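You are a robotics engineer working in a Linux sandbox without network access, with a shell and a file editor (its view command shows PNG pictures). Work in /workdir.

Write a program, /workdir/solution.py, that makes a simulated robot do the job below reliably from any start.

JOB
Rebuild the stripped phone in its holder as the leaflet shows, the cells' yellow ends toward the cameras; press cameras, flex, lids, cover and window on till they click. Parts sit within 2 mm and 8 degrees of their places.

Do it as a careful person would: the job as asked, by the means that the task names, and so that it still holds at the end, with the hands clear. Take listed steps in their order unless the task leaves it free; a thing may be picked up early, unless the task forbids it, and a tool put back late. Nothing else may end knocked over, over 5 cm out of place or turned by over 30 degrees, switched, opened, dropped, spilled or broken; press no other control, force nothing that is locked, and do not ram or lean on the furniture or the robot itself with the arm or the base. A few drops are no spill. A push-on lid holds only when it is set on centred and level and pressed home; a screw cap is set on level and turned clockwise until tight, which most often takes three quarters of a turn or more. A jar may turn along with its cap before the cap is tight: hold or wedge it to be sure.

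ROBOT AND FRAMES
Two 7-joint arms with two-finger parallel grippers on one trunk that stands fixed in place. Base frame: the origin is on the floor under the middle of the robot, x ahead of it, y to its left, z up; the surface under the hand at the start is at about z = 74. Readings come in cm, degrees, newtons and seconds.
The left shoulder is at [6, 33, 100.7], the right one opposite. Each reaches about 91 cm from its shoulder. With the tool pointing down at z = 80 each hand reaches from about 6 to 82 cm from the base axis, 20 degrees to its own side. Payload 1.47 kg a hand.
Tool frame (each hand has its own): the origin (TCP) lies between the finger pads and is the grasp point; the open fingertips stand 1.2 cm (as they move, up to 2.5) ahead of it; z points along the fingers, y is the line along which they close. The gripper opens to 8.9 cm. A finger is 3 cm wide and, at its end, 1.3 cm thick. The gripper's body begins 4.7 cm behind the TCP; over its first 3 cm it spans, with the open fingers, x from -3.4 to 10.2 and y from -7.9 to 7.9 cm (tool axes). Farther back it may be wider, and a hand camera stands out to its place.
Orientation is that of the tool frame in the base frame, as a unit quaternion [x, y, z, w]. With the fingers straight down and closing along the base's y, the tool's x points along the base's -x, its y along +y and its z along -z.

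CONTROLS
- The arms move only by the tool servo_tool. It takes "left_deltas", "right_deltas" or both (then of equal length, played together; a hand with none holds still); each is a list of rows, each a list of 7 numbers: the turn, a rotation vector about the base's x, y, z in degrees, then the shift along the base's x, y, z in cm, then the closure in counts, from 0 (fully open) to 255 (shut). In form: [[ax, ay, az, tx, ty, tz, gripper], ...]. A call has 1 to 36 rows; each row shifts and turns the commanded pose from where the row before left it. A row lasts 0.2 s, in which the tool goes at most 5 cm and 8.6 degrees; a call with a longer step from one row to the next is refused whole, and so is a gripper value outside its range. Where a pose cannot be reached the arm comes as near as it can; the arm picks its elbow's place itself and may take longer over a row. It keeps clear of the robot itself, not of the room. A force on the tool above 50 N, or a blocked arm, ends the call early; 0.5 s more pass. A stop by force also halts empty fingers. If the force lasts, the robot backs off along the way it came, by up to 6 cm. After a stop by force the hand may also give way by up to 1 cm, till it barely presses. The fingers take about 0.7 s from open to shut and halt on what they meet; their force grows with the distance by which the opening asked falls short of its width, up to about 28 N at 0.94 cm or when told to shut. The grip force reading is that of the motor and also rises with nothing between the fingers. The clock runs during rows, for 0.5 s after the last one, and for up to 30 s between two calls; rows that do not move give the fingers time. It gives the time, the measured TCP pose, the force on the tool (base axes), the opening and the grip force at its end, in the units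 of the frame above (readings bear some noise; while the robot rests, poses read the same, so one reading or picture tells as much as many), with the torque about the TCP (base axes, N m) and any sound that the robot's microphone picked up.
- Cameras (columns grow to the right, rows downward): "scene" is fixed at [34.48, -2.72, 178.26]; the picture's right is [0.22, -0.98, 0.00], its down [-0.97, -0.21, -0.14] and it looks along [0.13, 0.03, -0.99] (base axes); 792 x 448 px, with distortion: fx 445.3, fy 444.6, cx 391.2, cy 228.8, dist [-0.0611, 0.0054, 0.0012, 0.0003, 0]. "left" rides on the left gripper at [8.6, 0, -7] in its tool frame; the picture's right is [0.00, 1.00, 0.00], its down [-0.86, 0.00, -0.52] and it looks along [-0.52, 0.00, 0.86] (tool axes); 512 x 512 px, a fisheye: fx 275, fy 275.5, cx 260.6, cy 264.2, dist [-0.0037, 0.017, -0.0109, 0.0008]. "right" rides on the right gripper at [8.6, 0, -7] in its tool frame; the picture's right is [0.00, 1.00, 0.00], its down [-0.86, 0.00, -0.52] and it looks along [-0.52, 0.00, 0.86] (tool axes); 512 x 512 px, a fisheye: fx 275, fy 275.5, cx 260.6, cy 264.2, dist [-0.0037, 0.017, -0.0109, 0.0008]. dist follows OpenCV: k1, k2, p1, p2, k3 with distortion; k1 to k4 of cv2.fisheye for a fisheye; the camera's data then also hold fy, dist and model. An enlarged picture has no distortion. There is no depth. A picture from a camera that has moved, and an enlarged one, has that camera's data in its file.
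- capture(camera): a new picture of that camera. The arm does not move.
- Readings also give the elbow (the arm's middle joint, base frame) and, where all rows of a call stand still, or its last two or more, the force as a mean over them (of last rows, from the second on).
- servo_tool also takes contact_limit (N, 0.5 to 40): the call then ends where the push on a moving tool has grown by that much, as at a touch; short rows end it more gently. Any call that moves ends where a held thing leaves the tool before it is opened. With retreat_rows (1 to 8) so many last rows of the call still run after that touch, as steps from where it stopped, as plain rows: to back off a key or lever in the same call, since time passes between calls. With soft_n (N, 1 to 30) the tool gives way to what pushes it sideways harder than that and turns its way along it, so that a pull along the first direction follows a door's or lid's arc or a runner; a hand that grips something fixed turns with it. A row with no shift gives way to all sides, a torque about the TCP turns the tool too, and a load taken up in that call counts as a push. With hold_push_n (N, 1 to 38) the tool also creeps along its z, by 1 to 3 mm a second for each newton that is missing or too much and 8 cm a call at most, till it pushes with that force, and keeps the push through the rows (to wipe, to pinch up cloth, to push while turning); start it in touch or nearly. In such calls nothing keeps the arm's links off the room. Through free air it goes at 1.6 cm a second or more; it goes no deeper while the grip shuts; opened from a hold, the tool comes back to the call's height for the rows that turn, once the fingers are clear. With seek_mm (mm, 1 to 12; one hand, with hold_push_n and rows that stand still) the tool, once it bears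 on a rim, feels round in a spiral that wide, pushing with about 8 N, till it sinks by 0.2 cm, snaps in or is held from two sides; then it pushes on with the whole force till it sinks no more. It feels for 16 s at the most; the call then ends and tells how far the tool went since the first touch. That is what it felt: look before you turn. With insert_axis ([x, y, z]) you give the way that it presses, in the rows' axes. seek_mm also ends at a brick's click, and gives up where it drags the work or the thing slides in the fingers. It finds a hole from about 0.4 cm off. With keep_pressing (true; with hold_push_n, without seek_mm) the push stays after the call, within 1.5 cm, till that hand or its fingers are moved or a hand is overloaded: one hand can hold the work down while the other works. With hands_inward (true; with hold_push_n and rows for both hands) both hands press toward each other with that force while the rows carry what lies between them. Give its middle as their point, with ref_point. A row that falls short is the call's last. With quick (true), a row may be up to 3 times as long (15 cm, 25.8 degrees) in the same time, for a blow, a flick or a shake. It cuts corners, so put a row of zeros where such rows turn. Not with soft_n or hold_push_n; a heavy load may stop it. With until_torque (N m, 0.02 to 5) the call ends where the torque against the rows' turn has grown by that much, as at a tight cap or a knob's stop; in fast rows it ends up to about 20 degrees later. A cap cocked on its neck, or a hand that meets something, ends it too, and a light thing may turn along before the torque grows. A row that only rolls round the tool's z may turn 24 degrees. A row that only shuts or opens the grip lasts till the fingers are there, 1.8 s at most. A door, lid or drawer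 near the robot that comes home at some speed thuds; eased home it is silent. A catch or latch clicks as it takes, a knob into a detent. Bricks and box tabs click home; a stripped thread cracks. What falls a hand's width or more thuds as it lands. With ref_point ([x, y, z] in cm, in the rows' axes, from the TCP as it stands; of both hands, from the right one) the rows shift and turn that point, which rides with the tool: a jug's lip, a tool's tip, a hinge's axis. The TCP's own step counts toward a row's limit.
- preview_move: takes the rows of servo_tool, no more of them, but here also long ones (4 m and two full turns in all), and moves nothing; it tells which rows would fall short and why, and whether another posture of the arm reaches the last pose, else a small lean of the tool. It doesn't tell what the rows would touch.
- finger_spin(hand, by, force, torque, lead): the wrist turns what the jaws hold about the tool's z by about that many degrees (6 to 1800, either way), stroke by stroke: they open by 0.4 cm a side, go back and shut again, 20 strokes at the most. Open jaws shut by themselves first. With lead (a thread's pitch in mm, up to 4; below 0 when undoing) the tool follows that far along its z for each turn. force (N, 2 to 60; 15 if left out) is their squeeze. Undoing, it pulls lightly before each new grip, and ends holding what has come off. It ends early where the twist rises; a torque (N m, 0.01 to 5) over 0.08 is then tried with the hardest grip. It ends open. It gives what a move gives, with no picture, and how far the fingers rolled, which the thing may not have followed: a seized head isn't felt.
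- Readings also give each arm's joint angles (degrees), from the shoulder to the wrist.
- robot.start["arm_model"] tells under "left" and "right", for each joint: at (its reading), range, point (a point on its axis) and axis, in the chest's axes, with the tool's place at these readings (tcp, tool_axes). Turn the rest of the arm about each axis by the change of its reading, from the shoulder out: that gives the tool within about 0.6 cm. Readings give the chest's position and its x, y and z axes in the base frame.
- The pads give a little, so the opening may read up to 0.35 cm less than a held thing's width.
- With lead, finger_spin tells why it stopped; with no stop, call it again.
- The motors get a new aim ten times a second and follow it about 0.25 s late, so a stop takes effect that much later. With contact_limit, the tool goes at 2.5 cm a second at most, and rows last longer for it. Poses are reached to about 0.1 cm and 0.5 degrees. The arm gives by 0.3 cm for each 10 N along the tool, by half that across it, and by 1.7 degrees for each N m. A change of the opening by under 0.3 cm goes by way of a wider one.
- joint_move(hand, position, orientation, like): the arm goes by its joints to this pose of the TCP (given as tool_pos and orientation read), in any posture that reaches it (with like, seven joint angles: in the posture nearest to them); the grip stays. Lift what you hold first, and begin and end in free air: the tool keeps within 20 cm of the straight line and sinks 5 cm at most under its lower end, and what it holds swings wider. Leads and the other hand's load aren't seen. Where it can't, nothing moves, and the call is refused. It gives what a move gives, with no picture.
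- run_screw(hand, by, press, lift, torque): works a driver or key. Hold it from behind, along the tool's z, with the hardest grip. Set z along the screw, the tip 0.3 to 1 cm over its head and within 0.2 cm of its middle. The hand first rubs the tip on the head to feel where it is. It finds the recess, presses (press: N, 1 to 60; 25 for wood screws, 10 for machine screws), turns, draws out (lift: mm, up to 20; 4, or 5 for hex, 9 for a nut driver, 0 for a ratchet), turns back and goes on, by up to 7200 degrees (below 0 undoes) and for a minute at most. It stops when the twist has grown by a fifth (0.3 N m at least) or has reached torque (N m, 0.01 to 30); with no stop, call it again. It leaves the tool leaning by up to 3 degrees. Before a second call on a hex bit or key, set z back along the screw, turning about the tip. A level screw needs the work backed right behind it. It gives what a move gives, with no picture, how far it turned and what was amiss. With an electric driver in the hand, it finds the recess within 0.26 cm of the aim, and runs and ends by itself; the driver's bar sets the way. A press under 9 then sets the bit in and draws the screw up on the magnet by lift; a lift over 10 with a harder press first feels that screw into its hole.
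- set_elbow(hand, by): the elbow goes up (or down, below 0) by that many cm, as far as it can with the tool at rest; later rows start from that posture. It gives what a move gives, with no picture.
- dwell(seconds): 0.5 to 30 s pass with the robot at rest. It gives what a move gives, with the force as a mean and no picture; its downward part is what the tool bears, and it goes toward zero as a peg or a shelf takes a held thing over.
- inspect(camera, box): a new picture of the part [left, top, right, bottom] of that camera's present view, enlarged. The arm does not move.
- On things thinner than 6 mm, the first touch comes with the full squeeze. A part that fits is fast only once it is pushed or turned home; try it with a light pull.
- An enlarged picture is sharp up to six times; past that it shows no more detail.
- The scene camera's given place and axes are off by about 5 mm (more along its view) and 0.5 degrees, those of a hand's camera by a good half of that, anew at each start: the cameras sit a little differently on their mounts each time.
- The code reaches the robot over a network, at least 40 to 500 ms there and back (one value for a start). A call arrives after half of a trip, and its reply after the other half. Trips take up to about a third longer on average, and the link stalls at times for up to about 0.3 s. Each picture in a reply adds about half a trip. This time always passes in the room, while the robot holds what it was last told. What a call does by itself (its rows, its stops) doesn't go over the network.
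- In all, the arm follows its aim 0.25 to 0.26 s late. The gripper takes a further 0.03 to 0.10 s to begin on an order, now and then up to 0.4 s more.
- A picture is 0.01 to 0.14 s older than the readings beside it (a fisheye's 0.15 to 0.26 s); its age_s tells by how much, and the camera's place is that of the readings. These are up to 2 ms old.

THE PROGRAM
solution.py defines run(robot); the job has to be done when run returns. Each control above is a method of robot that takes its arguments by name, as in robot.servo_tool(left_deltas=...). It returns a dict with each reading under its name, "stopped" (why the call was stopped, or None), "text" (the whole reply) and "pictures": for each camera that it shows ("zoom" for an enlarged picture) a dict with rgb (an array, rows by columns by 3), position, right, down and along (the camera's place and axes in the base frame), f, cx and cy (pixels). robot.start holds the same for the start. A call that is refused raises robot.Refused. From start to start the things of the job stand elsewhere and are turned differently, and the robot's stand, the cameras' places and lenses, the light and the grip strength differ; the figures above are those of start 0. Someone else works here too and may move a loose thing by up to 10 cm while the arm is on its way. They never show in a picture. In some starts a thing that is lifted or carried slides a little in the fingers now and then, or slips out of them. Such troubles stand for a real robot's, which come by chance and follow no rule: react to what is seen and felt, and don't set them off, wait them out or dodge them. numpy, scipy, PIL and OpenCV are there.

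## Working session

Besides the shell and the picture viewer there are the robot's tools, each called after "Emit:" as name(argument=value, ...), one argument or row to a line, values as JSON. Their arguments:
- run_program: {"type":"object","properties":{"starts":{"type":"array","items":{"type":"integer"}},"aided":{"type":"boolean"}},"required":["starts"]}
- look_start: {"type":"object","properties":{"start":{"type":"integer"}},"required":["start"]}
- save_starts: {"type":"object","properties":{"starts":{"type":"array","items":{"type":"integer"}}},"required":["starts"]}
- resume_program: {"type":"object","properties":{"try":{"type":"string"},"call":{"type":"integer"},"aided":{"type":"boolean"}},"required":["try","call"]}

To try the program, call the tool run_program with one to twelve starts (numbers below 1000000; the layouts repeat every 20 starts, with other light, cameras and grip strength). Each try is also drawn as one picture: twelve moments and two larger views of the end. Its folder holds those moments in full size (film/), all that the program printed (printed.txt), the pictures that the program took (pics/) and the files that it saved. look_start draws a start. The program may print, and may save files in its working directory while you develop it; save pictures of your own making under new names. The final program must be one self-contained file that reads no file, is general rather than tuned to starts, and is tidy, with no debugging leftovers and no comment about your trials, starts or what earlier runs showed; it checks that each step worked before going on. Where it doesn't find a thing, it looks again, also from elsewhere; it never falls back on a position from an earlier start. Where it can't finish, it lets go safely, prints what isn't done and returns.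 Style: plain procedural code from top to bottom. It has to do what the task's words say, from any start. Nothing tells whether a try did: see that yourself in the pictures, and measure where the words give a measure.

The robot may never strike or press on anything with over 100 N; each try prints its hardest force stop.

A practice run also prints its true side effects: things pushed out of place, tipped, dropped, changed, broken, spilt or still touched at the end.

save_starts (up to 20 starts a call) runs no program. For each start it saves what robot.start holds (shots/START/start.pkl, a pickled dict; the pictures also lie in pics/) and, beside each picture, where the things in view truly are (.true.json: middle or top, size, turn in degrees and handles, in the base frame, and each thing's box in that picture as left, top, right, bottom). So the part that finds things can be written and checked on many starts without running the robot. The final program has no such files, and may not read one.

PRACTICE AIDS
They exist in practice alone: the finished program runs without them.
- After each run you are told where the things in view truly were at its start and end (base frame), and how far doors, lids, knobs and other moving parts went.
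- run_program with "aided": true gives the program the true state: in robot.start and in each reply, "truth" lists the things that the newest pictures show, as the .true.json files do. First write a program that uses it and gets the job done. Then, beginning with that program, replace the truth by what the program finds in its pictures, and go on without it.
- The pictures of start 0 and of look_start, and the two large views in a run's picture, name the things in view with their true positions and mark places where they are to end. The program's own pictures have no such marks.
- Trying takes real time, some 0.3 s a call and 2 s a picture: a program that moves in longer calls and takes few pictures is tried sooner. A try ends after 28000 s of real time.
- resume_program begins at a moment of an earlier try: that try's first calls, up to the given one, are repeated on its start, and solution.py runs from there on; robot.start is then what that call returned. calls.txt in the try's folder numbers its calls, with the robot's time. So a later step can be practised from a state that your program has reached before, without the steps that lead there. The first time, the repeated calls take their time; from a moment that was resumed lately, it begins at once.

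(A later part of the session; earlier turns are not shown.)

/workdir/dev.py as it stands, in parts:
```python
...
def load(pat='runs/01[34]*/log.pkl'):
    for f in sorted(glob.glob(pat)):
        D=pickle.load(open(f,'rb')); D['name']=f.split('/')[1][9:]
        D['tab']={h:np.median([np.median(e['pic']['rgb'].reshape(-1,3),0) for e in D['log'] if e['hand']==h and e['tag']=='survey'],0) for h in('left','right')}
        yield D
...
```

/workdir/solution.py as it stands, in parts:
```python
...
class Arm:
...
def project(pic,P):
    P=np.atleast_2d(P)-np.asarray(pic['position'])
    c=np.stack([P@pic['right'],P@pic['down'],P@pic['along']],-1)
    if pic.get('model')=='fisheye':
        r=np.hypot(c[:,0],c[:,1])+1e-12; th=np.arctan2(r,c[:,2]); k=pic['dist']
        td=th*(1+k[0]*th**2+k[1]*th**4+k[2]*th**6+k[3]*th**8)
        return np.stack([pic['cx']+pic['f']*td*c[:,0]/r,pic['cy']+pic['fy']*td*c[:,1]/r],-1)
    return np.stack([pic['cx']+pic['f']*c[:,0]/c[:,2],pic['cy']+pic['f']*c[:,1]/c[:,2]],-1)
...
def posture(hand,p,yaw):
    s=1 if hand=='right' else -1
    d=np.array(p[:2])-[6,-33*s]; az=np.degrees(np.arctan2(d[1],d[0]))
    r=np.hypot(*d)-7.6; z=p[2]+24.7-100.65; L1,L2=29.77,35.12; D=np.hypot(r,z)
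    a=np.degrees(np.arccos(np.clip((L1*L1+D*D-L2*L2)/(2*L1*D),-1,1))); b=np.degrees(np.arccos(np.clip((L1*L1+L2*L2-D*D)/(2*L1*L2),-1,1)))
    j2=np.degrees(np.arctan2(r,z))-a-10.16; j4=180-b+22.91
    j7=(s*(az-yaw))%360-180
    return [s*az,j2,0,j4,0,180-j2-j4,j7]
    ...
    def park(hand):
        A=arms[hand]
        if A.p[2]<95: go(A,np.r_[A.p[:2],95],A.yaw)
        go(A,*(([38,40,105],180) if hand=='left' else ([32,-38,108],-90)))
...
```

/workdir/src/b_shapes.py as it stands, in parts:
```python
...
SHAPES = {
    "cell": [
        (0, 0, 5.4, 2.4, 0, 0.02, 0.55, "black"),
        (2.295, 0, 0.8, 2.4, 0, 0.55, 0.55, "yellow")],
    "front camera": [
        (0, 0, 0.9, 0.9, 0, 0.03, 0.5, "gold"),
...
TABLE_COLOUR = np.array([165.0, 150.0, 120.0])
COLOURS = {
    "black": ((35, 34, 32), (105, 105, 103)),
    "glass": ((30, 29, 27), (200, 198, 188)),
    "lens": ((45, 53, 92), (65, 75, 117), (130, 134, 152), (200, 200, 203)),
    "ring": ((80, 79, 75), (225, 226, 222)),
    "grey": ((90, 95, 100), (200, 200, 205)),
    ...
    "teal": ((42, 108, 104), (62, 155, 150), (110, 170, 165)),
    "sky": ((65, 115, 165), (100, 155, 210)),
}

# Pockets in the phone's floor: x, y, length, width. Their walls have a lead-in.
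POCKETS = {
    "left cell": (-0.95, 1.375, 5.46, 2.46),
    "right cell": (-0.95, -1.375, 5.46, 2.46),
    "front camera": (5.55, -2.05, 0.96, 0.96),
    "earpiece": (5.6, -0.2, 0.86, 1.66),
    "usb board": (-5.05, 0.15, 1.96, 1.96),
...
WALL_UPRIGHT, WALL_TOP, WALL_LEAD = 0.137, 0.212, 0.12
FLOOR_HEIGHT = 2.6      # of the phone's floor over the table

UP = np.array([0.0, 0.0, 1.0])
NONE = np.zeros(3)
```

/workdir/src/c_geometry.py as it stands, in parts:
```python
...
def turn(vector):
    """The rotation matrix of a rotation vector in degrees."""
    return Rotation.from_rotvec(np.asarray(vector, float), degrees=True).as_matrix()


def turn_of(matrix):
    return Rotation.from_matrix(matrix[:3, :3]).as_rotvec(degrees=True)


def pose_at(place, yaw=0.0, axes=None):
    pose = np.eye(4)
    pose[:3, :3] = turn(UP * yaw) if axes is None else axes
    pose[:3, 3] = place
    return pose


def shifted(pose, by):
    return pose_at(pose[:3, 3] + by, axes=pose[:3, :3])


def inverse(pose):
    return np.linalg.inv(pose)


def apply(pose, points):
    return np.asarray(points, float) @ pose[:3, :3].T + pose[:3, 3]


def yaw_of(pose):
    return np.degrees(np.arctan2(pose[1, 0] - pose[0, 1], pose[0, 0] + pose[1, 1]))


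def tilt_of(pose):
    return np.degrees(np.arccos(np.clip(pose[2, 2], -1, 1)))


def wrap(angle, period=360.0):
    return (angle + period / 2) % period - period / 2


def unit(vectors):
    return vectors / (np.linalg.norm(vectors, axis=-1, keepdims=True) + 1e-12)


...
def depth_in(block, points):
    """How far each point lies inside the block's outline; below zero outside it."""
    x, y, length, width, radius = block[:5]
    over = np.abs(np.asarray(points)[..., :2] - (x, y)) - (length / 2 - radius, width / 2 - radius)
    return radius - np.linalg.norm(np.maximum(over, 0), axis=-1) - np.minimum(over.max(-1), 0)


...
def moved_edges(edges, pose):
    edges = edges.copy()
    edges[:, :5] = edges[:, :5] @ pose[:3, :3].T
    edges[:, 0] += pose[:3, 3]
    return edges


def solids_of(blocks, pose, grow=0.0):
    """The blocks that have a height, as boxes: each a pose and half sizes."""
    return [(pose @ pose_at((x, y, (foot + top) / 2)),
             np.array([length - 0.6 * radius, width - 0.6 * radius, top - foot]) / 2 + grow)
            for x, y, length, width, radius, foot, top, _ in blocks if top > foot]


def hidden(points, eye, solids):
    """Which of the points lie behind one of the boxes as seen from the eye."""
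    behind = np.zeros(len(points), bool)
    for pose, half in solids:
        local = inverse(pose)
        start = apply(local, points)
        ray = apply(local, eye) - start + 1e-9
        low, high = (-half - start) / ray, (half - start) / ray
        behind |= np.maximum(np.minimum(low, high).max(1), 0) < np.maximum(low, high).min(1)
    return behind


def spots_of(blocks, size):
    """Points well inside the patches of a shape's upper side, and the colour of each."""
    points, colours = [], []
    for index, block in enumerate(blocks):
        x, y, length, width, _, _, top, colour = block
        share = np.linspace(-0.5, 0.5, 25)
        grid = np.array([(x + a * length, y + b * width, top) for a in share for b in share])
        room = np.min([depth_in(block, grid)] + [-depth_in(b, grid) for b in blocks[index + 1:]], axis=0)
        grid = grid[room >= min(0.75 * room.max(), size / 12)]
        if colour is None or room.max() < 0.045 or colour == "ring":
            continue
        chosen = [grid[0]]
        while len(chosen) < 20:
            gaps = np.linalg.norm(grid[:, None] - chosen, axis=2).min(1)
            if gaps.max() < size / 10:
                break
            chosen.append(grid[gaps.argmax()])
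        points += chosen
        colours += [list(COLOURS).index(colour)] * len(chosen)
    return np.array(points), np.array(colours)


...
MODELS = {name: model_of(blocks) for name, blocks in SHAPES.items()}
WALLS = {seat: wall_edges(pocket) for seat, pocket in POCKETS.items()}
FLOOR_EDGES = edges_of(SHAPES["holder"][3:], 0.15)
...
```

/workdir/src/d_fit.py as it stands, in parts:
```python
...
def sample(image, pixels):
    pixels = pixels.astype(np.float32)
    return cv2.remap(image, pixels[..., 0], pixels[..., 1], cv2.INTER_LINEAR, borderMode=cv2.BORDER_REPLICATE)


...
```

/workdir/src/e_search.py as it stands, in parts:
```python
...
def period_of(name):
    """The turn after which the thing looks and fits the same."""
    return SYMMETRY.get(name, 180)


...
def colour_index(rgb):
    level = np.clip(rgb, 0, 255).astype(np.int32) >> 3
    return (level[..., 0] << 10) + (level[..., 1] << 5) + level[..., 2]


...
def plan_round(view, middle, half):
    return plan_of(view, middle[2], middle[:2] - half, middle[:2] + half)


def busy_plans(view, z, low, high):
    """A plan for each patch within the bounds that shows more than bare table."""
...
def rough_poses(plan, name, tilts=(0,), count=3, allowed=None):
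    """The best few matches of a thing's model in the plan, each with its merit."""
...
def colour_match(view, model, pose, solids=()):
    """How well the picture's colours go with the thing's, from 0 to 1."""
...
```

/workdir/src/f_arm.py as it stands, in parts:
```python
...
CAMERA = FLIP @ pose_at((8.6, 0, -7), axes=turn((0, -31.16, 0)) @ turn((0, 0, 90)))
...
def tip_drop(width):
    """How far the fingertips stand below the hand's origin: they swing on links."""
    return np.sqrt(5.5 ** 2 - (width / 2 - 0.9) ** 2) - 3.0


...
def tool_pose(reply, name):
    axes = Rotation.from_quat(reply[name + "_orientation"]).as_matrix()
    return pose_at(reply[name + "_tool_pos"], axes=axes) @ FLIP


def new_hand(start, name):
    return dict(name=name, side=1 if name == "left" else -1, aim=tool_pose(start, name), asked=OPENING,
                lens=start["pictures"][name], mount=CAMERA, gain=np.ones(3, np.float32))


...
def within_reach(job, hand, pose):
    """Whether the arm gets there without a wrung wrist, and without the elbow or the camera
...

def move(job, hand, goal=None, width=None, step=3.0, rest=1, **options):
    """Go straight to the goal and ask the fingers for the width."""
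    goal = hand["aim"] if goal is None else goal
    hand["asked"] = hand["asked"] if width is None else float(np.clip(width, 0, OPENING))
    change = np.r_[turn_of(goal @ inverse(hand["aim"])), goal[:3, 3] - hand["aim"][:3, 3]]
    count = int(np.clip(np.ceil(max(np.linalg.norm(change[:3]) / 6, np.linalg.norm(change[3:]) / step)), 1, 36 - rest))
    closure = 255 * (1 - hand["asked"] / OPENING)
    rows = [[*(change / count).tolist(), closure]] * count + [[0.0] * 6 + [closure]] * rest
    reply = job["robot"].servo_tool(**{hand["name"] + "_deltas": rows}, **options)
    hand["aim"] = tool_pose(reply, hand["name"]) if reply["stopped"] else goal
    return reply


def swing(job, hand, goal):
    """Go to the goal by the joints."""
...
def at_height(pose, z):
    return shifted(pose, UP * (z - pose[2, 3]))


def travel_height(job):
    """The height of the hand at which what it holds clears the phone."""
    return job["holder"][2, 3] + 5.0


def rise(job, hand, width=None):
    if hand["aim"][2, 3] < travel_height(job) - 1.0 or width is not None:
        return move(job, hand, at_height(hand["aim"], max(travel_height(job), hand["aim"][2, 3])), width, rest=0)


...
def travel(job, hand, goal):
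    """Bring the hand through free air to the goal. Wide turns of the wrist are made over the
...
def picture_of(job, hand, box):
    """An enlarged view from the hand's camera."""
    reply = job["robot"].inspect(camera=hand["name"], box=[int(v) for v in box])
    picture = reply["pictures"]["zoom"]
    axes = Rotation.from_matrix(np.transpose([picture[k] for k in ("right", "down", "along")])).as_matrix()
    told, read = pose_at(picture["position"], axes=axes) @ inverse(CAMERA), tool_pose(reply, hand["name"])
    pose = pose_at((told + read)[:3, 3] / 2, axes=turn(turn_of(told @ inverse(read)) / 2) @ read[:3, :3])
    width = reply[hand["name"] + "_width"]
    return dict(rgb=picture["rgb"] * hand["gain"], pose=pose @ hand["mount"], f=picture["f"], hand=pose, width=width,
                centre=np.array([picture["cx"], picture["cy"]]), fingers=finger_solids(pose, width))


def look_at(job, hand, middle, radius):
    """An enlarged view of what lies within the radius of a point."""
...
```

```bash
cd /workdir && python3 - <<'E'
s=open('src/b_shapes.py').read()
s=s.replace('''    "sky": ((65, 115, 165), (100, 155, 210)),
''','''    "sky": ((65, 115, 165), (100, 155, 210)),
    "table": ((115, 104, 83), (205, 187, 150)),
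''')
s=s.replace('''UP = np.array''','''# The leaflet's steps in their order: the part, and where its foot is to be.
SEATS = {
    "left cell": ("cell", (-0.95, 1.375, 0)),
    "right cell": ("cell", (-0.95, -1.375, 0)),
    **{name: (name, (*POCKETS[name][:2], 0)) for name in (
        "front camera", "earpiece", "usb board", "main board", "zoom camera", "wide camera", "motor", "loudspeaker")},
    "flex": ("flex", (-0.975, 0, 0.15)),
    "speaker lid": ("speaker lid", (-5.05, -1.85, 0.2)),
    "copper lid": ("copper lid", (3.65, -1.25, 0.15)),
    "cover": ("cover", (0, 0, 0)),
    "window": ("window", (4.42, 1.82, 0.95)),
}
CLICKING = ("front camera", "zoom camera", "wide camera", "flex", "speaker lid", "copper lid", "cover", "window")

# Beside the holder's shape, the fingers must clear the pockets' walls and the tabs that fix it.
FIXTURES = [(0, 0, 12.8, 5.9, 0, 0, WALL_TOP, None), (0, 0, 2.4, 14.4, 0, -2.6, -2.3, None),
            (0, 0, 0.9, 12.9, 0, -2.6, -1.9, None)]

UP = np.array''')
open('src/b_shapes.py','w').write(s)
s=open('src/c_geometry.py').read()
a=s.index('def hidden'); b=s.index('def spots_of')
s=s[:a]+'''def passage(solid, points, rays):
    """Where the ray from each point enters the box and where it leaves, in lengths of the ray."""
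    pose, half = solid
    start, rays = (points - pose[:3, 3]) @ pose[:3, :3], rays @ pose[:3, :3] + 1e-9
    low, high = (-half - start) / rays, (half - start) / rays
    return np.minimum(low, high).max(-1), np.maximum(low, high).min(-1)


def hidden(points, eye, solids):
    """Which of the points lie behind one of the boxes as seen from the eye."""
    behind = np.zeros(len(points), bool)
    for solid in solids:
        enter, leave = passage(solid, points, eye - points)
        behind |= np.maximum(enter, 0) < leave
    return behind


def top_under(points, solids, table):
    """The height of the highest box, or else of the table, at all the points together."""
    points = points * (1, 1, 0)
    middle = points.mean(0)
    spread_, top = np.linalg.norm(points - middle, axis=1).max(), table
    for pose, half in solids:
        if np.linalg.norm(pose[:2, 3] - middle[:2]) < spread_ + np.linalg.norm(half):
            enter, leave = passage((pose, half), points, UP)
            top = leave[enter < leave].max(initial=top)
    return top


def grid(xs, ys):
    return np.array([(x, y, 0.0) for x in xs for y in ys])


'''+s[b:]
open('src/c_geometry.py','w').write(s)
E
cat > src/g_look.py <<'E'
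# ---------------------------------------------------------------------------------------------
# Looking about
# ---------------------------------------------------------------------------------------------
# The job is a dict: robot, hands, the busy hand, the holder's pose, the seats that are filled,
# and the loose things seen so far, each a dict of name, pose and score.

OVERVIEW_BOX, SURVEY_BOX, FINGERS_BOX = (130, 40, 390, 300), (150, 4, 370, 224), (112, 140, 412, 440)
FINE = np.array([0.15, 0.1, 0.06, 0.04, 0.03])


def finger_edges():
    """The outline of the open fingers as the hand's camera sees it, in the hand's frame."""
    lines = [((1.4, 4.417, 1.9), (1.4, 4.417, -0.8), (1, -1, 0), 14), ((1, 4.445, -1.058), (-1, 4.445, -1.058), (0, -1, -1), 12),
             ((-1.5, 4.85, -1.036), (-1.5, 5.15, -1.036), (-1, 0, -1), 6), ((-1.5, 5.2, 0.2), (-1.5, 5.2, -0.9), (-1, 1, 0), 10)]
    rows = []
    for side in (1, -1):
        for *vectors, count in lines:
            start, end, out = np.array(vectors, float) * (1, side, 1)
            rows += [[point, unit(end - start), unit(out), unit(CAMERA[:3, 3]), NONE, unit(np.ones(3))]
                     for point in np.linspace(start, end, count)]
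    return np.array(rows)


def table_level(job):
    return job["holder"][2, 3] - FLOOR_HEIGHT


def seat_pose(job, seat):
    return job["holder"] @ pose_at(SEATS[seat][1])


def middle_of(thing):
    return apply(thing["pose"], UP * MODELS[thing["name"]]["height"] / 2)


def phone_solids(job, grow=0.0):
    return [solid for seat in job["filled"] for solid in solids_of(SHAPES[SEATS[seat][0]], seat_pose(job, seat), grow)]


def balance(hand, views):
    """Set the camera's gain so that the table, which fills most of the views, has its usual colour."""
    gain = (TABLE_COLOUR / np.median([np.median(view["rgb"][::4, ::4], (0, 1)) for view in views], 0)).astype(np.float32)
    hand["gain"] = hand["gain"] * gain
    for view in views:
        view["rgb"] *= gain


def holder_in(view, z, low, high):
    """The holder's pose in the view and the share of its edges that show there."""
    model = MODELS["holder"]
    rough = [match for plan in busy_plans(view, z, low, high) for match in rough_poses(plan, "holder", count=2)]
    fits = [fit(view, model["edges"], model["blocks"], pose @ pose_at(NONE, yaw), (1, 1, 1, 0.5, 0.5, 10), (0.5, 0.3, 0.2, 0.1))
            for _, pose in sorted(rough, key=lambda match: -match[0])[:3] for yaw in (0, 180)]
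    return max(fits, key=lambda found: found[1], default=(None, 0.0))


def find_holder(job, hand):
    """Look down from high up, from one place after another, till the holder shows."""
    for x, y in ((44, 7), (56, 7), (44, 22), (56, 20), (44, -8)):
        swing(job, hand, pose_at((x, y * hand["side"], 104), 180))
        job["busy"] = hand
        view = picture_of(job, hand, OVERVIEW_BOX)
        balance(hand, [view])
        pose, share = holder_in(view, 74 + FLOOR_HEIGHT, np.array([15, -50]), np.array([85, 50]))
        if share > 0.7:
            return pose_at(pose[:3, 3], yaw_of(pose))
    raise RuntimeError("the holder was not found")


def calibrate(job, hand):
    """Measure how the camera sits on the hand: its tilt from the level phone, its place from the
    fingers. Gives the holder's pose as this hand sees it."""
    model, fingers = MODELS["holder"], finger_edges()
    walls = np.concatenate([FLOOR_EDGES, *WALLS.values()])
    mounts, seen = [], []
    for yaw in (45, 135, -135, -45, 90, 180, 0, -90):
        pose = pose_at(job["holder"][:3, 3] + UP * 7.4, hand["side"] * yaw) @ pose_at((5, 0, 0))
        if len(mounts) == 2 or not within_reach(job, hand, pose) or travel(job, hand, pose):
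            continue
        move(job, hand, width=OPENING)
        view = picture_of(job, hand, OVERVIEW_BOX)
        holder, _ = holder_in(view, job["holder"][2, 3], job["holder"][:2, 3] - 12, job["holder"][:2, 3] + 12)
        if holder is None:
            continue
        holder, share = fit(view, walls, model["blocks"], holder, (1, 1, 1, 1, 1, 3), (0.08, 0.05, 0.04, 0.03))
        level = turn(np.degrees(np.cross(holder[:3, 2], UP)))
        camera = inverse(view["hand"]) @ pose_at(view["pose"][:3, 3], axes=level @ view["pose"][:3, :3])
        own = dict(picture_of(job, hand, FINGERS_BOX), pose=camera)
        off, fingers_share = fit(own, fingers, [], np.eye(4), (0.5, 0.5, 0.5, 0.08, 0.08, 0.4), (1.0, 0.6, 0.3, 0.15, 0.08, 0.04, 0.03))
        if min(share, fingers_share) > 0.7:
            mounts.append(inverse(off) @ camera)
            seen.append((view["hand"], inverse(view["pose"]) @ holder))
    if not mounts:
        raise RuntimeError(f"the {hand['name']} camera could not be calibrated")
    hand["mount"] = mean_pose(mounts)
    return [pose @ hand["mount"] @ holder for pose, holder in seen]


def mean_pose(poses):
    axes = Rotation.from_matrix([pose[:3, :3] for pose in poses]).mean().as_matrix()
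    return pose_at(np.mean([pose[:3, 3] for pose in poses], 0), axes=axes)


def survey_poses(job):
    """A hand and a pose for each view of a grid that covers the table round the holder."""
    middle, chosen = job["holder"][:3, 3], []
    for row, y in enumerate((-34, -18, -2, 14, 28)):
        for x in (16, 2, -12)[::1 - 2 * (row % 2)]:
            poses = [pose_at(middle + (x, y, 17.4), yaw) @ pose_at((8.6, 0, 0)) for yaw in (0, 90, 180, 270)]
            poses.sort(key=lambda pose: np.linalg.norm(pose[:2, 3] - middle[:2] + (3, 0)))
            hands = sorted(job["hands"], key=lambda hand: -hand["side"] * (middle[1] + y))
            chosen += [(hand, pose) for hand in hands for pose in poses if within_reach(job, hand, pose)][:1]
    return chosen


def wanted(job):
    """The names of the parts that are not in the phone yet, as often as they occur."""
    return [name for seat, (name, _) in SEATS.items() if seat not in job["filled"]]


def stands_on_table(job, view, thing):
    """Toward the leaflet, a part has table round it and a drawing has not."""
    middle, radius = middle_of(thing), MODELS[thing["name"]]["radius"]
    if middle[0] < job["holder"][0, 3] + 19:
        return True
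    ring = middle + (radius + 0.8) * turn(np.arange(0, 360, 15)[:, None] * UP)[:, 0]
    colours = colour_index(sample(view["rgb"], project(view, ring)[0][None]))
    return LIKENESS[list(COLOURS).index("table"), colours].mean() > 90


def things_in(job, view):
    """Whatever looks like one of the wanted parts in a view from the survey's height."""
    middle, table = job["holder"][:3, 3], table_level(job)
    plans = list(busy_plans(view, table + 0.5, middle[:2] - (22, 46), middle[:2] + (29, 42)))
    things = []
    for name in {*wanted(job), "rest"}:
        model = MODELS[name]
        rough = [match for plan in plans for match in rough_poses(plan, name, count=2)]
        for merit, pose in sorted(rough, key=lambda match: -match[0])[:3]:
            pose, share = fit(view, model["edges"], model["blocks"], pose, (1, 1, 0.3, 2, 2, 20), FINE[:3] * max(1, model["size"] / 2.5))
            thing = dict(name=name, pose=pose, score=share * np.sqrt(merit * colour_match(view, model, pose)))
            x, y, _ = np.abs(apply(inverse(job["holder"]), middle_of(thing)))
            if (x < 8.2 and y < 3.8) or (x < 0.8 and y < 7.2):
                thing["score"] *= 0.5
            if thing["score"] > 0.15 and stands_on_table(job, view, thing):
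                things.append(thing)
    return things


def remember(job, things):
    """Add sightings to what is known, best first, each thing once."""
    kept = []
    for thing in sorted(job["loose"] + things, key=lambda thing: -thing["score"]):
        if not any(other["name"] == thing["name"] and covers(other, middle_of(thing), 0.3) for other in kept):
            kept.append(thing)
    job["loose"] = kept


def covers(thing, point, margin=0.0):
    """Whether the thing lies over or under the point."""
    flat = pose_at(middle_of(thing), yaw_of(thing["pose"]))
    return depth_in(SHAPES[thing["name"]][0], apply(inverse(flat), point)) > -margin


def believed(job):
    """The sightings that best account for the parts: no more of a kind than there are, and none
    that is only a poorer reading of another."""
    left, chosen = wanted(job) + ["rest"], []
    for second_round in (False, True):
        for thing in job["loose"]:
            shared = any(covers(other, middle_of(thing)) for other in chosen)
            if thing["name"] in left and not any(other is thing for other in chosen) and (second_round or not shared):
                left.remove(thing["name"])
                chosen.append(thing)
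    return chosen


def forget(job, thing):
    job["loose"] = [other for other in job["loose"] if other is not thing]


def survey(job):
    """Look over the whole table, first with the busy hand and then with the other."""
    poses = survey_poses(job)
    for hand in sorted(job["hands"], key=lambda hand: hand is not job["busy"]):
        own = [pose for chosen, pose in poses if chosen is hand][::-hand["side"]]
        views = [picture_of(job, hand, SURVEY_BOX) for pose in own[::-1] if not travel(job, hand, pose)]
        if views:
            balance(hand, views)
        for view in views:
            remember(job, things_in(job, view))


def search(job, name, near):
    """Look for a part that is not where it was, from the nearest view to the farthest."""
    def distance(choice):
        return np.linalg.norm(apply(choice[1], CAMERA[:3, 3])[:2] - near[:2]) + 6 * (choice[0] is not job["busy"])

    for hand, pose in sorted(survey_poses(job), key=distance):
        if not travel(job, hand, pose):
            things = things_in(job, picture_of(job, hand, SURVEY_BOX))
            remember(job, things)
            if any(thing["name"] == name and thing["score"] > 0.45 for thing in things):
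                return


def measure(job, view, thing):
    """Find the thing afresh in a close view. Gives its pose and score, and whether it lies flat
    on the table."""
    name, table = thing["name"], table_level(job)
    model = MODELS[name]
    reaches = FINE * max(1, model["size"] / 2.5)

    def refined(pose, doubt, prior=None):
        pose, share = fit(view, model["edges"], model["blocks"], pose, doubt, reaches, view["fingers"], prior)
        return pose, share * min(1.0, 2.5 * colour_match(view, model, pose, view["fingers"]))

    plan = plan_round(view, np.r_[middle_of(thing)[:2], table + model["height"]], model["radius"] + 1.5)
    flat = [refined(pose, (1, 1, 0.12, 0.4, 0.4, 20)) for _, pose in rough_poses(plan, name, count=2)]
    pose, score = max(flat, key=lambda found: found[1], default=(thing["pose"], 0.0))
    if score > 0.78 and abs(pose[2, 3] - table) < 0.25 and tilt_of(pose) < 1.5:
        return pose, score, True
    plan = plan_round(view, middle_of(thing) + UP * 0.4, model["radius"] + 1.5)
    tilts = (0, 18, 35, 50) if model["radius"] < 2.5 else (0, 12)
    starts = [pose for _, pose in rough_poses(plan, name, tilts, count=2)] + [pose for pose, _ in flat]
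    free = max((refined(start, (1, 1, 0.7, 15, 15, 20)) for start in starts), key=lambda found: found[1], default=(pose, 0.0))
    if free[1] > score + 0.05 or abs(pose[2, 3] - table) > 0.25:
        return *free, tilt_of(free[0]) < 3 and abs(free[0][2, 3] - table) < 0.2
    return pose, score, True


def sight_phone(job, view, solids):
    """The phone's pose in a close view, from its empty pockets and the parts already in it."""
    edges = [FLOOR_EDGES] + [walls for seat, walls in WALLS.items() if seat not in job["filled"]]
    for seat in job["filled"]:
        placed = moved_edges(MODELS[SEATS[seat][0]]["edges"], pose_at(SEATS[seat][1]))
        edges.append(placed[placed[:, 0, 2] > 0.4])
    solids = view["fingers"] + phone_solids(job, -0.02) + solids
    return fit(view, np.concatenate(edges), [], job["holder"], (0.1, 0.1, 0.07, 0.08, 0.08, 0.08), (0.22, *FINE), solids)


E
cat > src/h_handle.py <<'E'
# ---------------------------------------------------------------------------------------------
# Gripping
# ---------------------------------------------------------------------------------------------

SLACK = 0.9             # by which the fingers are wider than a part as they come down over it
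SQUEEZE = 0.9


def obstacles(job, but=None):
    solids = solids_of(SHAPES["holder"] + FIXTURES, job["holder"]) + phone_solids(job)
    for thing in believed(job):
        if thing is not but:
            solids += solids_of(SHAPES[thing["name"]], thing["pose"], 0.05)
    return solids


def grips_on(job, name, pose, solids, slack):
    """The ways to take a part at the pose by its highest block with the hand upright. Each has a
    point between the fingertips, level with the block's top, and the room below that point."""
    blocks = [block for block in SHAPES[name] if block[6] > block[5]]
    x, y, length, width, radius, foot, top, _ = blocks[-1]
    upright = pose_at(apply(pose, (x, y, top)), yaw_of(pose))
    solids = solids + solids_of(blocks[:-1], pose)
    grips = []
    for yaw in range(0, 360, 15 if period_of(name) == 1 else 90):
        span, across = (length, width) if yaw % 180 == 0 else (width, length)
        if across + slack > OPENING - 0.2:
            continue
        spare = 1.1 if period_of(name) == 1 else min(abs(FINGER_WIDTH - span) / 2 + 0.2, 1.1)
        outer = np.linspace(across / 2 + 0.05, across / 2 + slack / 2 + FINGER_THICKNESS, 7)
        prints = grid(np.linspace(-0.5, 0.5, 17) * (FINGER_WIDTH + 0.25), np.r_[outer, -outer])
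        for offset in np.linspace(-spare, spare, 9):
            point = upright @ pose_at(NONE, yaw) @ pose_at((offset, 0, 0))
            room = point[2, 3] - top_under(apply(point, prints), solids, table_level(job))
            slant = np.degrees(np.arcsin(abs((pose[:3, :3] @ turn(UP * yaw))[2, 1])))
            grips.append(dict(yaw=yaw, offset=offset, point=point, width=across, room=room, slant=slant))
    return grips


def hand_at(grip, depth):
    """The hand's pose when its tips reach the depth below the grip's point."""
    return shifted(grip["point"], UP * (tip_drop(grip["width"]) - depth))


def usable(job, hand, grip):
    pose = hand_at(grip, 0.3)
    return within_reach(job, hand, pose) and within_reach(job, hand, at_height(pose, travel_height(job)))


def strain(job, hand, pose):
    """A small cost for a stretched arm, a wrung wrist, and for changing hands."""
    out = np.linalg.norm(pose[:2, 3] - SHOULDER[:2] * (1, hand["side"]))
    roll = posture(hand, pose)[0][6]
    return 0.004 * max(out - 55, 0) + 0.0003 * abs(roll) + 0.03 * (hand is not job["busy"])


def plan_fitting(job, thing, seat):
    """The best hand and grip for taking the part from the table straight to its seat."""
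    name = thing["name"]
    solids = obstacles(job, thing)
    takes = [grip for grip in grips_on(job, name, thing["pose"], solids, SLACK) if grip["room"] > 0.28]
    puts = grips_on(job, name, seat_pose(job, seat), solids, 0.3)
    best = None
    for hand in job["hands"]:
        own = [[(grip, strain(job, hand, hand_at(grip, 0.3))) for grip in grips if usable(job, hand, grip)] for grips in (takes, puts)]
        for take, take_cost in own[0]:
            for put, put_cost in own[1]:
                if abs(take["offset"] - put["offset"]) > 1e-6 or (take["yaw"] - put["yaw"]) % period_of(name):
                    continue
                depth = float(np.clip(put["room"] - 0.03, 0.22, 0.55 * MODELS[name]["height"]))
                gap = max(depth + 0.03 - put["room"], 0)
                camera = np.linalg.norm(apply(put["point"], CAMERA[:3, 3])[:2] - job["holder"][:2, 3])
                cost = 3 * gap + 0.08 * abs(take["offset"]) + 0.004 * camera + take_cost + put_cost
                if best is None or cost < best["cost"]:
                    best = dict(cost=cost, hand=hand, take=take, put=put, depth=depth, gap=gap)
    return best


def plan_taking(job, thing):
    """The best hand and grip for only lifting the part."""
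    best = None
    for grip in grips_on(job, thing["name"], thing["pose"], obstacles(job, thing), SLACK):
        for hand in job["hands"]:
            if usable(job, hand, grip):
                depth = min(grip["room"] - 0.08, 0.6)
                cost = 2 * max(0.35 - depth, 0) + 0.02 * grip["slant"] + 0.08 * abs(grip["offset"]) + strain(job, hand, hand_at(grip, 0.3))
                if best is None or cost < best["cost"]:
                    best = dict(cost=cost, hand=hand, take=grip, depth=max(depth, 0.2))
    return best


def hover(job, thing, plan):
    """Look at the thing from above the planned grip. Gives whether it is there."""
    hand = plan["hand"]
    if travel(job, hand, at_height(plan["take"]["point"], travel_height(job))):
        return False
    move(job, hand, width=OPENING)
    view = look_at(job, hand, middle_of(thing), 1.15 * MODELS[thing["name"]]["radius"] + 1.3)
    pose, score, flat = measure(job, view, thing)
    if score < 0.45:
        forget(job, thing)
        return False
    thing.update(pose=pose, score=1 + score, flat=flat)
    return True


def track(view, name, pose, doubt, reaches=FINE, solids=()):
    model = MODELS[name]
    return fit(view, model["edges"], model["blocks"], pose, doubt, reaches, view["fingers"] + list(solids))


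def take(job, thing, plan):
    """Grip the thing as planned. Gives its pose in the hand's frame, or None."""
    hand, grip, name = plan["hand"], plan["take"], thing["name"]
    radius = MODELS[name]["radius"] + 0.8
    goal = hand_at(grip, plan["depth"])
    move(job, hand, shifted(goal, UP * 1.6), grip["width"] + SLACK, step=2.0, rest=0)
    if not move(job, hand, shifted(goal, UP * 0.4), step=0.4, contact_limit=3)["stopped"]:
        view = look_at(job, hand, middle_of(thing), radius)
        if thing["flat"]:
            pose, share = track(view, name, at_height(thing["pose"], table_level(job)), (0.3, 0.3, 0.05, 0.2, 0.2, 3), (0.3, *FINE))
            if share < 0.5:
                return None
            goal = pose @ inverse(thing["pose"]) @ goal
            thing["pose"] = pose
        goal = pose_at(hand["aim"][:3, 3] + (goal - view["hand"])[:3, 3], yaw_of(goal))
        move(job, hand, goal, step=0.2, contact_limit=3)
    reply = move(job, hand, width=grip["width"] - SQUEEZE, rest=3)
    if abs(reply[hand["name"] + "_width"] - grip["width"]) > 0.45:
        return None
    view = look_at(job, hand, middle_of(thing), radius)
    held = inverse(view["hand"]) @ thing["pose"]
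    if thing["flat"]:
        held = pose_at(NONE, -grip["yaw"] if period_of(name) > 1 else yaw_of(held))
        held[:3, 3] = (inverse(view["hand"]) @ thing["pose"])[:3, 3]
        pose, share = track(view, name, at_height(view["hand"] @ held, table_level(job)), (0.2, 0.2, 0.05, 0.5, 0.5, 1), (0.25, *FINE))
        held = inverse(view["hand"]) @ pose
    return held


def let_go(job, hand, width):
    """Open the fingers a little, and fully once they are up."""
    move(job, hand, width=width + 0.4, rest=2)
    move(job, hand, shifted(hand["aim"], UP * 1.0), step=0.5, rest=0)
    rise(job, hand)


def sight_held(job, hand, name, held):
    """The held part's pose in the phone's frame and in the hand's, from one view of both."""
    model = MODELS[name]
    view = look_at(job, hand, apply(hand["aim"] @ held, UP * 0.2), model["radius"] + 2.2)
    pose, share = track(view, name, view["hand"] @ held, (0.1, 0.1, 0.03, 0.5, 0.5, 1))
    phone, phone_share = sight_phone(job, view, solids_of(model["blocks"], pose, 0.06))
    return inverse(phone) @ pose, inverse(view["hand"]) @ pose, min(share, phone_share)


def put_in(job, seat, plan, held):
    """Carry the held part to its seat, line it up and set it down."""
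    hand, name = plan["hand"], SEATS[seat][0]
    target = pose_at(SEATS[seat][1], plan["put"]["yaw"] + yaw_of(held))
    if period_of(name) > 1:
        target = pose_at(SEATS[seat][1], plan["put"]["yaw"] - plan["take"]["yaw"])
    clear = 0.45 + max(plan["gap"] - 0.2, 0) + 0.3 * (seat not in POCKETS)
    goal = job["holder"] @ shifted(target, UP * clear) @ inverse(held)
    goal = pose_at(goal[:3, 3], yaw_of(goal))
    move(job, hand, shifted(hand["aim"], UP * 0.6), step=0.3, rest=0)
    if travel(job, hand, at_height(goal, travel_height(job))):
        return False
    move(job, hand, goal, step=1.0)
    for _ in range(5):
        seen, held, share = sight_held(job, hand, name, held)
        miss = (target - seen)[:3, 3] + UP * clear
        twist = wrap(yaw_of(target) - yaw_of(seen)) * (period_of(name) > 1)
        if np.hypot(*miss[:2]) + np.radians(abs(twist)) * MODELS[name]["radius"] / 2 < 0.04:
            break
        goal = pose_at(goal[:3, 3] + job["holder"][:3, :3] @ miss, yaw_of(goal) + twist)
        approach(job, hand, goal)
    set_down(job, seat, plan, clear - miss[2], held)
    let_go(job, hand, plan["take"]["width"])
    return True


def approach(job, hand, goal):
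    """Come to the goal always from the same side, so that the joints' friction errs the same way."""
    out = unit((goal[:3, 3] - SHOULDER * (1, hand["side"], 1)) * (1, 1, 0))
    move(job, hand, shifted(goal, UP * 1.2 + 0.5 * np.cross(UP, out)), step=1.5, rest=0)
    move(job, hand, goal, step=0.7)


def set_down(job, seat, plan, height, held):
    hand = plan["hand"]
    move(job, hand, shifted(hand["aim"], -UP * (height + 0.4)), step=0.1, contact_limit=3)


def sight_seated(job, hand, seat):
    name = SEATS[seat][0]
    model = MODELS[name]
    move(job, hand, width=OPENING)
    view = look_at(job, hand, seat_pose(job, seat)[:3, 3], model["radius"] + 2.2)
    phone, phone_share = sight_phone(job, view, solids_of(model["blocks"], seat_pose(job, seat), 0.2))
    edges = model["edges"][model["edges"][:, 0, 2] > 0.3]
    pose, share = fit(view, edges, model["blocks"], phone @ pose_at(SEATS[seat][1]), (0.2, 0.2, 0.1, 3, 3, 3), (0.25, *FINE),
                      view["fingers"] + phone_solids(job, -0.02))
    return inverse(phone @ pose_at(SEATS[seat][1])) @ pose, share, phone_share


def install(job, seat):
    name = SEATS[seat][0]
    near = job["holder"][:3, 3]
    for _ in range(4):
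        things = [thing for thing in believed(job) if thing["name"] == name]
        if not things:
            search(job, name, near)
            continue
        thing = things[0]
        near = middle_of(thing)
        plan = plan_fitting(job, thing, seat) or plan_taking(job, thing)
        if not hover(job, thing, plan):
            search(job, name, near)
            continue
        plan = plan_fitting(job, thing, seat)
        travel(job, plan["hand"], at_height(plan["take"]["point"], travel_height(job)))
        held = take(job, thing, plan)
        if held is None:
            let_go(job, plan["hand"], plan["take"]["width"] + 0.4)
            continue
        forget(job, thing)
        if put_in(job, seat, plan, held):
            sight_seated(job, plan["hand"], seat)
            job["filled"].append(seat)
            return True
    return False


def run(robot):
    right, left = new_hand(robot.start, "right"), new_hand(robot.start, "left")
    job = dict(robot=robot, hands=[right, left], busy=None, holder=None, filled=[], loose=[])
    park(job, left)
    job["holder"] = find_holder(job, right)
    seen = calibrate(job, right)
    park(job, right)
    find_holder(job, left)
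    holder = mean_pose(seen + calibrate(job, left))
    job["holder"] = pose_at(holder[:3, 3], yaw_of(holder))
    survey(job)
    for seat in SEATS:
        install(job, seat)
    park(job, job["busy"])
E
cat > tape.py <<'E'


# ======== development only: logging, tracing, replay ========
import pickle as _pk, time as _tm, os as _os, glob as _gl, json as _js, sys as _sy
np.set_printoptions(precision=2, suppress=True, linewidth=220)
_OUT = []
def say(*a):
    _OUT.append(' '.join(str(x) for x in a))
def P(p):
    return None if p is None else '%s y%.1f t%.1f' % (p[:3, 3].round(2), yaw_of(p), tilt_of(p))
class EndOfTape(Exception): pass
class Tape:
    def __init__(s, robot, old=None, upto=None):
        s.robot, s.log, s.old = robot, [], None
        if old:
            D = _pk.load(open(old + '/tape.pkl', 'rb')); s.old = D['log'][:upto]; s.start = D['start']
        else:
            s.start = robot.start
        s.Refused = robot.Refused if robot else ValueError
    def __getattr__(s, name):
        def call(**kw):
            n = len(s.log)
            if s.old is not None and n < len(s.old):
                e = s.old[n]
                if e['name'] != name: raise EndOfTape('diverged at %d: %s for %s' % (n, name, e['name']))
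                s.log.append(e); r = dict(e['r'])
                if 'refused' in r: raise s.Refused(r['refused'])
                r['pictures'] = {k: dict(p, rgb=cv2.imdecode(p['rgb'], 1)) for k, p in r['pictures'].items()}
            else:
                if s.robot is None: raise EndOfTape('end')
                try: r = getattr(s.robot, name)(**kw)
                except s.Refused as x:
                    s.log.append(dict(name=name, kw=kw, r=dict(refused=str(x)))); say('   REFUSED', str(x)[:200]); raise
                keep = dict(r, pictures={k: dict(p, rgb=cv2.imencode('.jpg' if _JPG else '.png', p['rgb'], [cv2.IMWRITE_JPEG_QUALITY, 98])[1]) for k, p in r.get('pictures', {}).items()})
                s.log.append(dict(name=name, kw=kw, r=keep))
            extra = [l for l in r['text'].split('\n') if not l.startswith(('t:', 'left_', 'right_', 'chest'))]
            if extra and name != 'inspect': say('   #%d' % (n + 1), name, ' | '.join(extra)[:260])
            s.last = r
            return r
        return call
_JPG = False
def trace(name, show):
    f = globals()[name]
    def g(*a, **k):
        r = f(*a, **k)
        try: say('#%d %s' % (len(_T.log), name), show(r, *a))
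        except Exception as x: say(name, 'trace error', repr(x))
        return r
    globals()[name] = g
def main(robot, old=None, upto=None):
    global _T
    _T = Tape(robot, old, upto); t0 = _tm.process_time()
    try: _run(_T)
    except EndOfTape as x: say('END', x)
    except Exception:
        import traceback; say(traceback.format_exc()); print(traceback.format_exc()[-600:])
    say('cpu %.0f calls %d t %.0f' % (_tm.process_time() - t0, len(_T.log), _T.last['t']))
    if robot is not None:
        st = dict(_T.start, pictures={k: dict(p, rgb=p['rgb'] if k != 'scene' else None) for k, p in _T.start['pictures'].items()})
        _pk.dump(dict(log=_T.log, start=st), open('tape.pkl', 'wb')); open('trace.txt', 'w').write('\n'.join(_OUT) + '\n'); print(_OUT[-1])
_run = run
RESUME = None
def run(robot):
    main(robot, *(RESUME or ()))
E
cat > traces.py <<'E'
trace('calibrate', lambda r, job, hand: '%s %s %s | %s' % (hand['name'], (hand['mount'] - CAMERA)[:3, 3], turn_of(hand['mount'] @ inverse(CAMERA)), [P(p) for p in r]))
trace('survey', lambda r, job: '; '.join('%s %.2f %s' % (t['name'], t['score'], middle_of(t)[:2].round(1)) for t in believed(job)))
trace('search', lambda r, job, name, near: name)
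trace('measure', lambda r, job, view, thing: '%s %s %.2f flat=%s' % (thing['name'], P(r[0]), r[1], r[2]))
trace('plan_fitting', lambda r, job, thing, seat: r and '%s take %d put %d off %.2f w %.1f room %.2f/%.2f depth %.2f gap %.2f' % (r['hand']['name'], r['take']['yaw'], r['put']['yaw'], r['take']['offset'], r['take']['width'], r['take']['room'], r['put']['room'], r['depth'], r['gap']))
trace('take', lambda r, job, thing, plan: '%s w %.2f f %.1f' % (P(r), _T.last[plan['hand']['name'] + '_width'], _T.last[plan['hand']['name'] + '_finger_force']) + ('' if r is None else ' depth %.2f' % (r[2, 3] + MODELS[thing['name']]['height'] + tip_drop(plan['take']['width']))))
trace('sight_held', lambda r, job, hand, name, held: '%s | %s %.2f' % (P(r[0]), P(r[1]), r[2]))
trace('sight_seated', lambda r, job, hand, seat: '%s %s %.2f %.2f' % (seat, P(r[0]), r[1], r[2]))
E
cat > exp1.py <<'E'
def set_down(job, seat, plan, height, held):
    hand = plan["hand"]; n = hand['name']
    r = move(job, hand, shifted(hand["aim"], -UP * (height + 0.4)), step=0.1, contact_limit=3)
    say('   touch', r[n + '_wrist_force'], r[n + '_tool_pos'])
    sight_held(job, hand, SEATS[seat][0], held)
    if seat in CLICKING:
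        for lim in (5, 10):
            r = move(job, hand, shifted(hand["aim"], -UP * 0.8), step=0.05, contact_limit=lim)
            say('   press', r[n + '_wrist_force'], r[n + '_tool_pos'])
            if 'click' in r['text']: break
        sight_held(job, hand, SEATS[seat][0], held)
E
cat > build.sh <<'E'
#!/bin/bash
# build.sh            -> final program
# build.sh dev [x.py] -> with tape, overrides and traces
cd /workdir
if [ "$1" = dev ]; then shift; cat src/*.py "$@" tape.py traces.py > solution.py; [ -n "$RESUME" ] && echo "RESUME = $RESUME" >> solution.py; else cat src/*.py > solution.py; fi
python3 -m py_compile solution.py && wc -l solution.py
E
chmod +x build.sh && ./build.sh dev exp1.py
```

```text
1342 solution.py
```

Emit:
run_program(
  starts=[5,8],
)

```text
start 5: the program crashed; ended at 8 s after 3 calls; force stops 0; side effects: none; picture: runs/015_start5/film.png
truly, at the start (base frame, cm): battery cell middle [32.1, 29.3, 74.3], turned 58.0 degrees; battery cell middle [55.6, 12.2, 74.3], turned -67.0 degrees; earpiece middle [25.8, -10.9, 74.3], turned 9.0 degrees; main board middle [42.0, 20.2, 74.3], turned -164.0 degrees; usb board middle [30.7, 8.9, 74.3], turned -53.0 degrees; loudspeaker middle [44.0, 9.8, 74.3], turned -143.0 degrees; vibration motor middle [28.1, 21.2, 74.3], turned -93.0 degrees; front camera middle [61.1, 7.5, 74.3], turned -6.0 degrees; wide camera middle [60.5, -5.9, 74.4], turned -7.0 degrees; zoom camera middle [32.0, 16.7, 74.4], turned -144.0 degrees; flex bridge middle [45.3, -15.8, 74.3], turned -114.0 degrees; copper shield lid middle [55.4, -11.2, 74.2], turned -16.0 degrees; speaker lid middle [42.3, 26.5, 74.2], turned 9.0 degrees; teal back cover middle [33.6, -18.9, 74.5], turned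 5.0 degrees; camera window middle [62.9, 0.2, 74.2], turned 63.0 degrees; parts rest middle [53.5, 0.0, 74.5], turned -90.0 degrees
truly, at the end (base frame, cm): battery cell middle [32.1, 29.3, 74.3], turned 58.0 degrees; battery cell middle [55.6, 12.2, 74.3], turned -67.0 degrees; earpiece middle [25.8, -10.9, 74.3], turned 9.0 degrees; main board middle [42.0, 20.2, 74.3], turned -164.0 degrees; usb board middle [30.7, 8.9, 74.3], turned -53.0 degrees; loudspeaker middle [44.0, 9.8, 74.3], turned -143.0 degrees; vibration motor middle [28.1, 21.2, 74.3], turned -93.0 degrees; front camera middle [61.1, 7.5, 74.3], turned -6.0 degrees; wide camera middle [60.5, -5.9, 74.4], turned -7.0 degrees; zoom camera middle [32.0, 16.7, 74.4], turned -144.0 degrees; flex bridge middle [45.3, -15.8, 74.3], turned -114.0 degrees; copper shield lid middle [55.4, -11.2, 74.2], turned -16.0 degrees; speaker lid middle [42.3, 26.5, 74.2], turned 9.0 degrees; teal back cover middle [33.6, -18.9, 74.5], turned 5.0 degrees; camera window middle [62.9, 0.2, 74.2], turned 63.0 degrees; end guide middle [39.2, 42.5, 75.1], turned -88.0 degrees
                ~~~~~~~~~~~^^^^^^^^^^^^
  File "solution.py", line 832, in find_holder
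    view = picture_of(job, hand, OVERVIEW_BOX)
  File "solution.py", line 753, in picture_of
    told, read = pose_at(picture["position"], axes=axes) @ inverse(CAMERA), tool_pose(reply, hand["name"])
                                                                            ~~~~~~~~~^^^^^^^^^^^^^^^^^^^^^
  File "solution.py", line 634, in tool_pose
    axes = Rotation.from_quat(reply[name + "_orientation"]).as_matrix()
                              ~~~~~^^^^^^^^^^^^^^^^^^^^^^^
KeyError: 'right_orientation'

Traceback (most recent call last):
  File "solution.py", line 1334, in run
    main(robot, *(RESUME or ()))
    ~~~~^^^^^^^^^^^^^^^^^^^^^^^^
  File "solution.py", line 1327, in main
    say('cpu %.0f calls %d t %.0f' % (_tm.process_time() - t0, len(_T.log), _T.last['t']))
                                                                            ~~~~~~~^^^^^
KeyError: 't'

start 8: the program crashed; ended at 9 s after 3 calls; force stops 0; side effects: none; picture: runs/015_start8/film.png
truly, at the start (base frame, cm): battery cell middle [26.3, 3.1, 74.3], turned 31.0 degrees; battery cell middle [45.6, 18.9, 74.3], turned 95.0 degrees; earpiece middle [56.9, 7.6, 74.3], turned -21.0 degrees; main board middle [43.2, 10.9, 74.3], turned 50.0 degrees; usb board middle [28.3, 17.7, 74.3], turned 99.0 degrees; loudspeaker middle [61.5, -0.2, 74.3], turned -93.0 degrees; vibration motor middle [28.0, -13.8, 74.3], turned -98.0 degrees; front camera middle [26.3, 25.3, 74.3], turned 8.0 degrees; wide camera middle [35.3, 4.8, 74.4], turned -17.0 degrees; zoom camera middle [40.3, 3.9, 74.4], turned 83.0 degrees; flex bridge middle [28.5, -30.7, 74.3], turned 123.0 degrees; copper shield lid middle [25.7, -4.1, 74.2], turned -13.0 degrees; speaker lid middle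 [57.2, -19.7, 74.2], turned -80.0 degrees; teal back cover middle [41.1, -24.9, 74.5], turned -50.0 degrees; camera window middle [34.4, 16.1, 74.2], turned 169.0 degrees; parts rest middle [53.5, -5.0, 74.5], turned -90.0 degrees
truly, at the end (base frame, cm): battery cell middle [26.3, 3.1, 74.3], turned 31.0 degrees; battery cell middle [45.6, 18.9, 74.3], turned 95.0 degrees; earpiece middle [56.9, 7.6, 74.3], turned -21.0 degrees; main board middle [43.2, 10.9, 74.3], turned 50.0 degrees; usb board middle [28.3, 17.7, 74.3], turned 99.0 degrees; loudspeaker middle [61.5, -0.2, 74.3], turned -93.0 degrees; vibration motor middle [28.0, -13.8, 74.3], turned -98.0 degrees; front camera middle [26.3, 25.3, 74.3], turned 8.0 degrees; wide camera middle [35.3, 4.8, 74.4], turned -17.0 degrees; zoom camera middle [40.3, 3.9, 74.4], turned 83.0 degrees; flex bridge middle [28.5, -30.7, 74.3], turned 123.0 degrees; copper shield lid middle [25.7, -4.1, 74.2], turned -13.0 degrees; speaker lid middle [57.2, -19.7, 74.2], turned -80.0 degrees; teal back cover middle [41.1, -24.9, 74.5], turned -50.0 degrees; camera window middle [34.4, 16.1, 74.2], turned 169.0 degrees; end guide middle [39.2, 37.5, 75.1], turned -88.0 degrees
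                ~~~~~~~~~~~^^^^^^^^^^^^
  File "solution.py", line 832, in find_holder
    view = picture_of(job, hand, OVERVIEW_BOX)
  File "solution.py", line 753, in picture_of
    told, read = pose_at(picture["position"], axes=axes) @ inverse(CAMERA), tool_pose(reply, hand["name"])
                                                                            ~~~~~~~~~^^^^^^^^^^^^^^^^^^^^^
  File "solution.py", line 634, in tool_pose
    axes = Rotation.from_quat(reply[name + "_orientation"]).as_matrix()
                              ~~~~~^^^^^^^^^^^^^^^^^^^^^^^
KeyError: 'right_orientation'

Traceback (most recent call last):
  File "solution.py", line 1334, in run
    main(robot, *(RESUME or ()))
    ~~~~^^^^^^^^^^^^^^^^^^^^^^^^
  File "solution.py", line 1327, in main
    say('cpu %.0f calls %d t %.0f' % (_tm.process_time() - t0, len(_T.log), _T.last['t']))
                                                                            ~~~~~~~^^^^^
KeyError: 't'
```

```bash
cd /workdir && python3 - <<'E'
s=open('src/f_arm.py').read()
s=s.replace('''lens=start["pictures"][name], mount=CAMERA''','''reading=start, lens=start["pictures"][name], mount=CAMERA''')
s=s.replace('''    hand["aim"] = tool_pose(reply, hand["name"]) if reply["stopped"] else goal
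    return reply
''','''    return arrived(hand, reply, goal)
''')
s=s.replace('''def move(job''','''def arrived(hand, reply, goal):
    hand.update(reading=reply, aim=tool_pose(reply, hand["name"]) if reply["stopped"] else goal)
    return reply


def move(job''')
s=s.replace('''    reply = job["robot"].inspect(camera=hand["name"], box=[int(v) for v in box])
    picture = reply["pictures"]["zoom"]
''','''    picture = job["robot"].inspect(camera=hand["name"], box=[int(v) for v in box])["pictures"]["zoom"]
''')
s=s.replace('''tool_pose(reply, hand["name"])
    pose = pose_at((told''','''tool_pose(hand["reading"], hand["name"])
    pose = pose_at((told''')
s=s.replace('''width = reply[hand["name"] + "_width"]
    return dict(rgb''','''width = hand["reading"][hand["name"] + "_width"]
    return dict(rgb''')
open('src/f_arm.py','w').write(s)
s=open('tape.py').read()
s=s.replace("            s.last = r\n","            if 't' in r: s.last = r\n")
open('tape.py','w').write(s)
E
./build.sh dev exp1.py
```

```text
1344 solution.py
```

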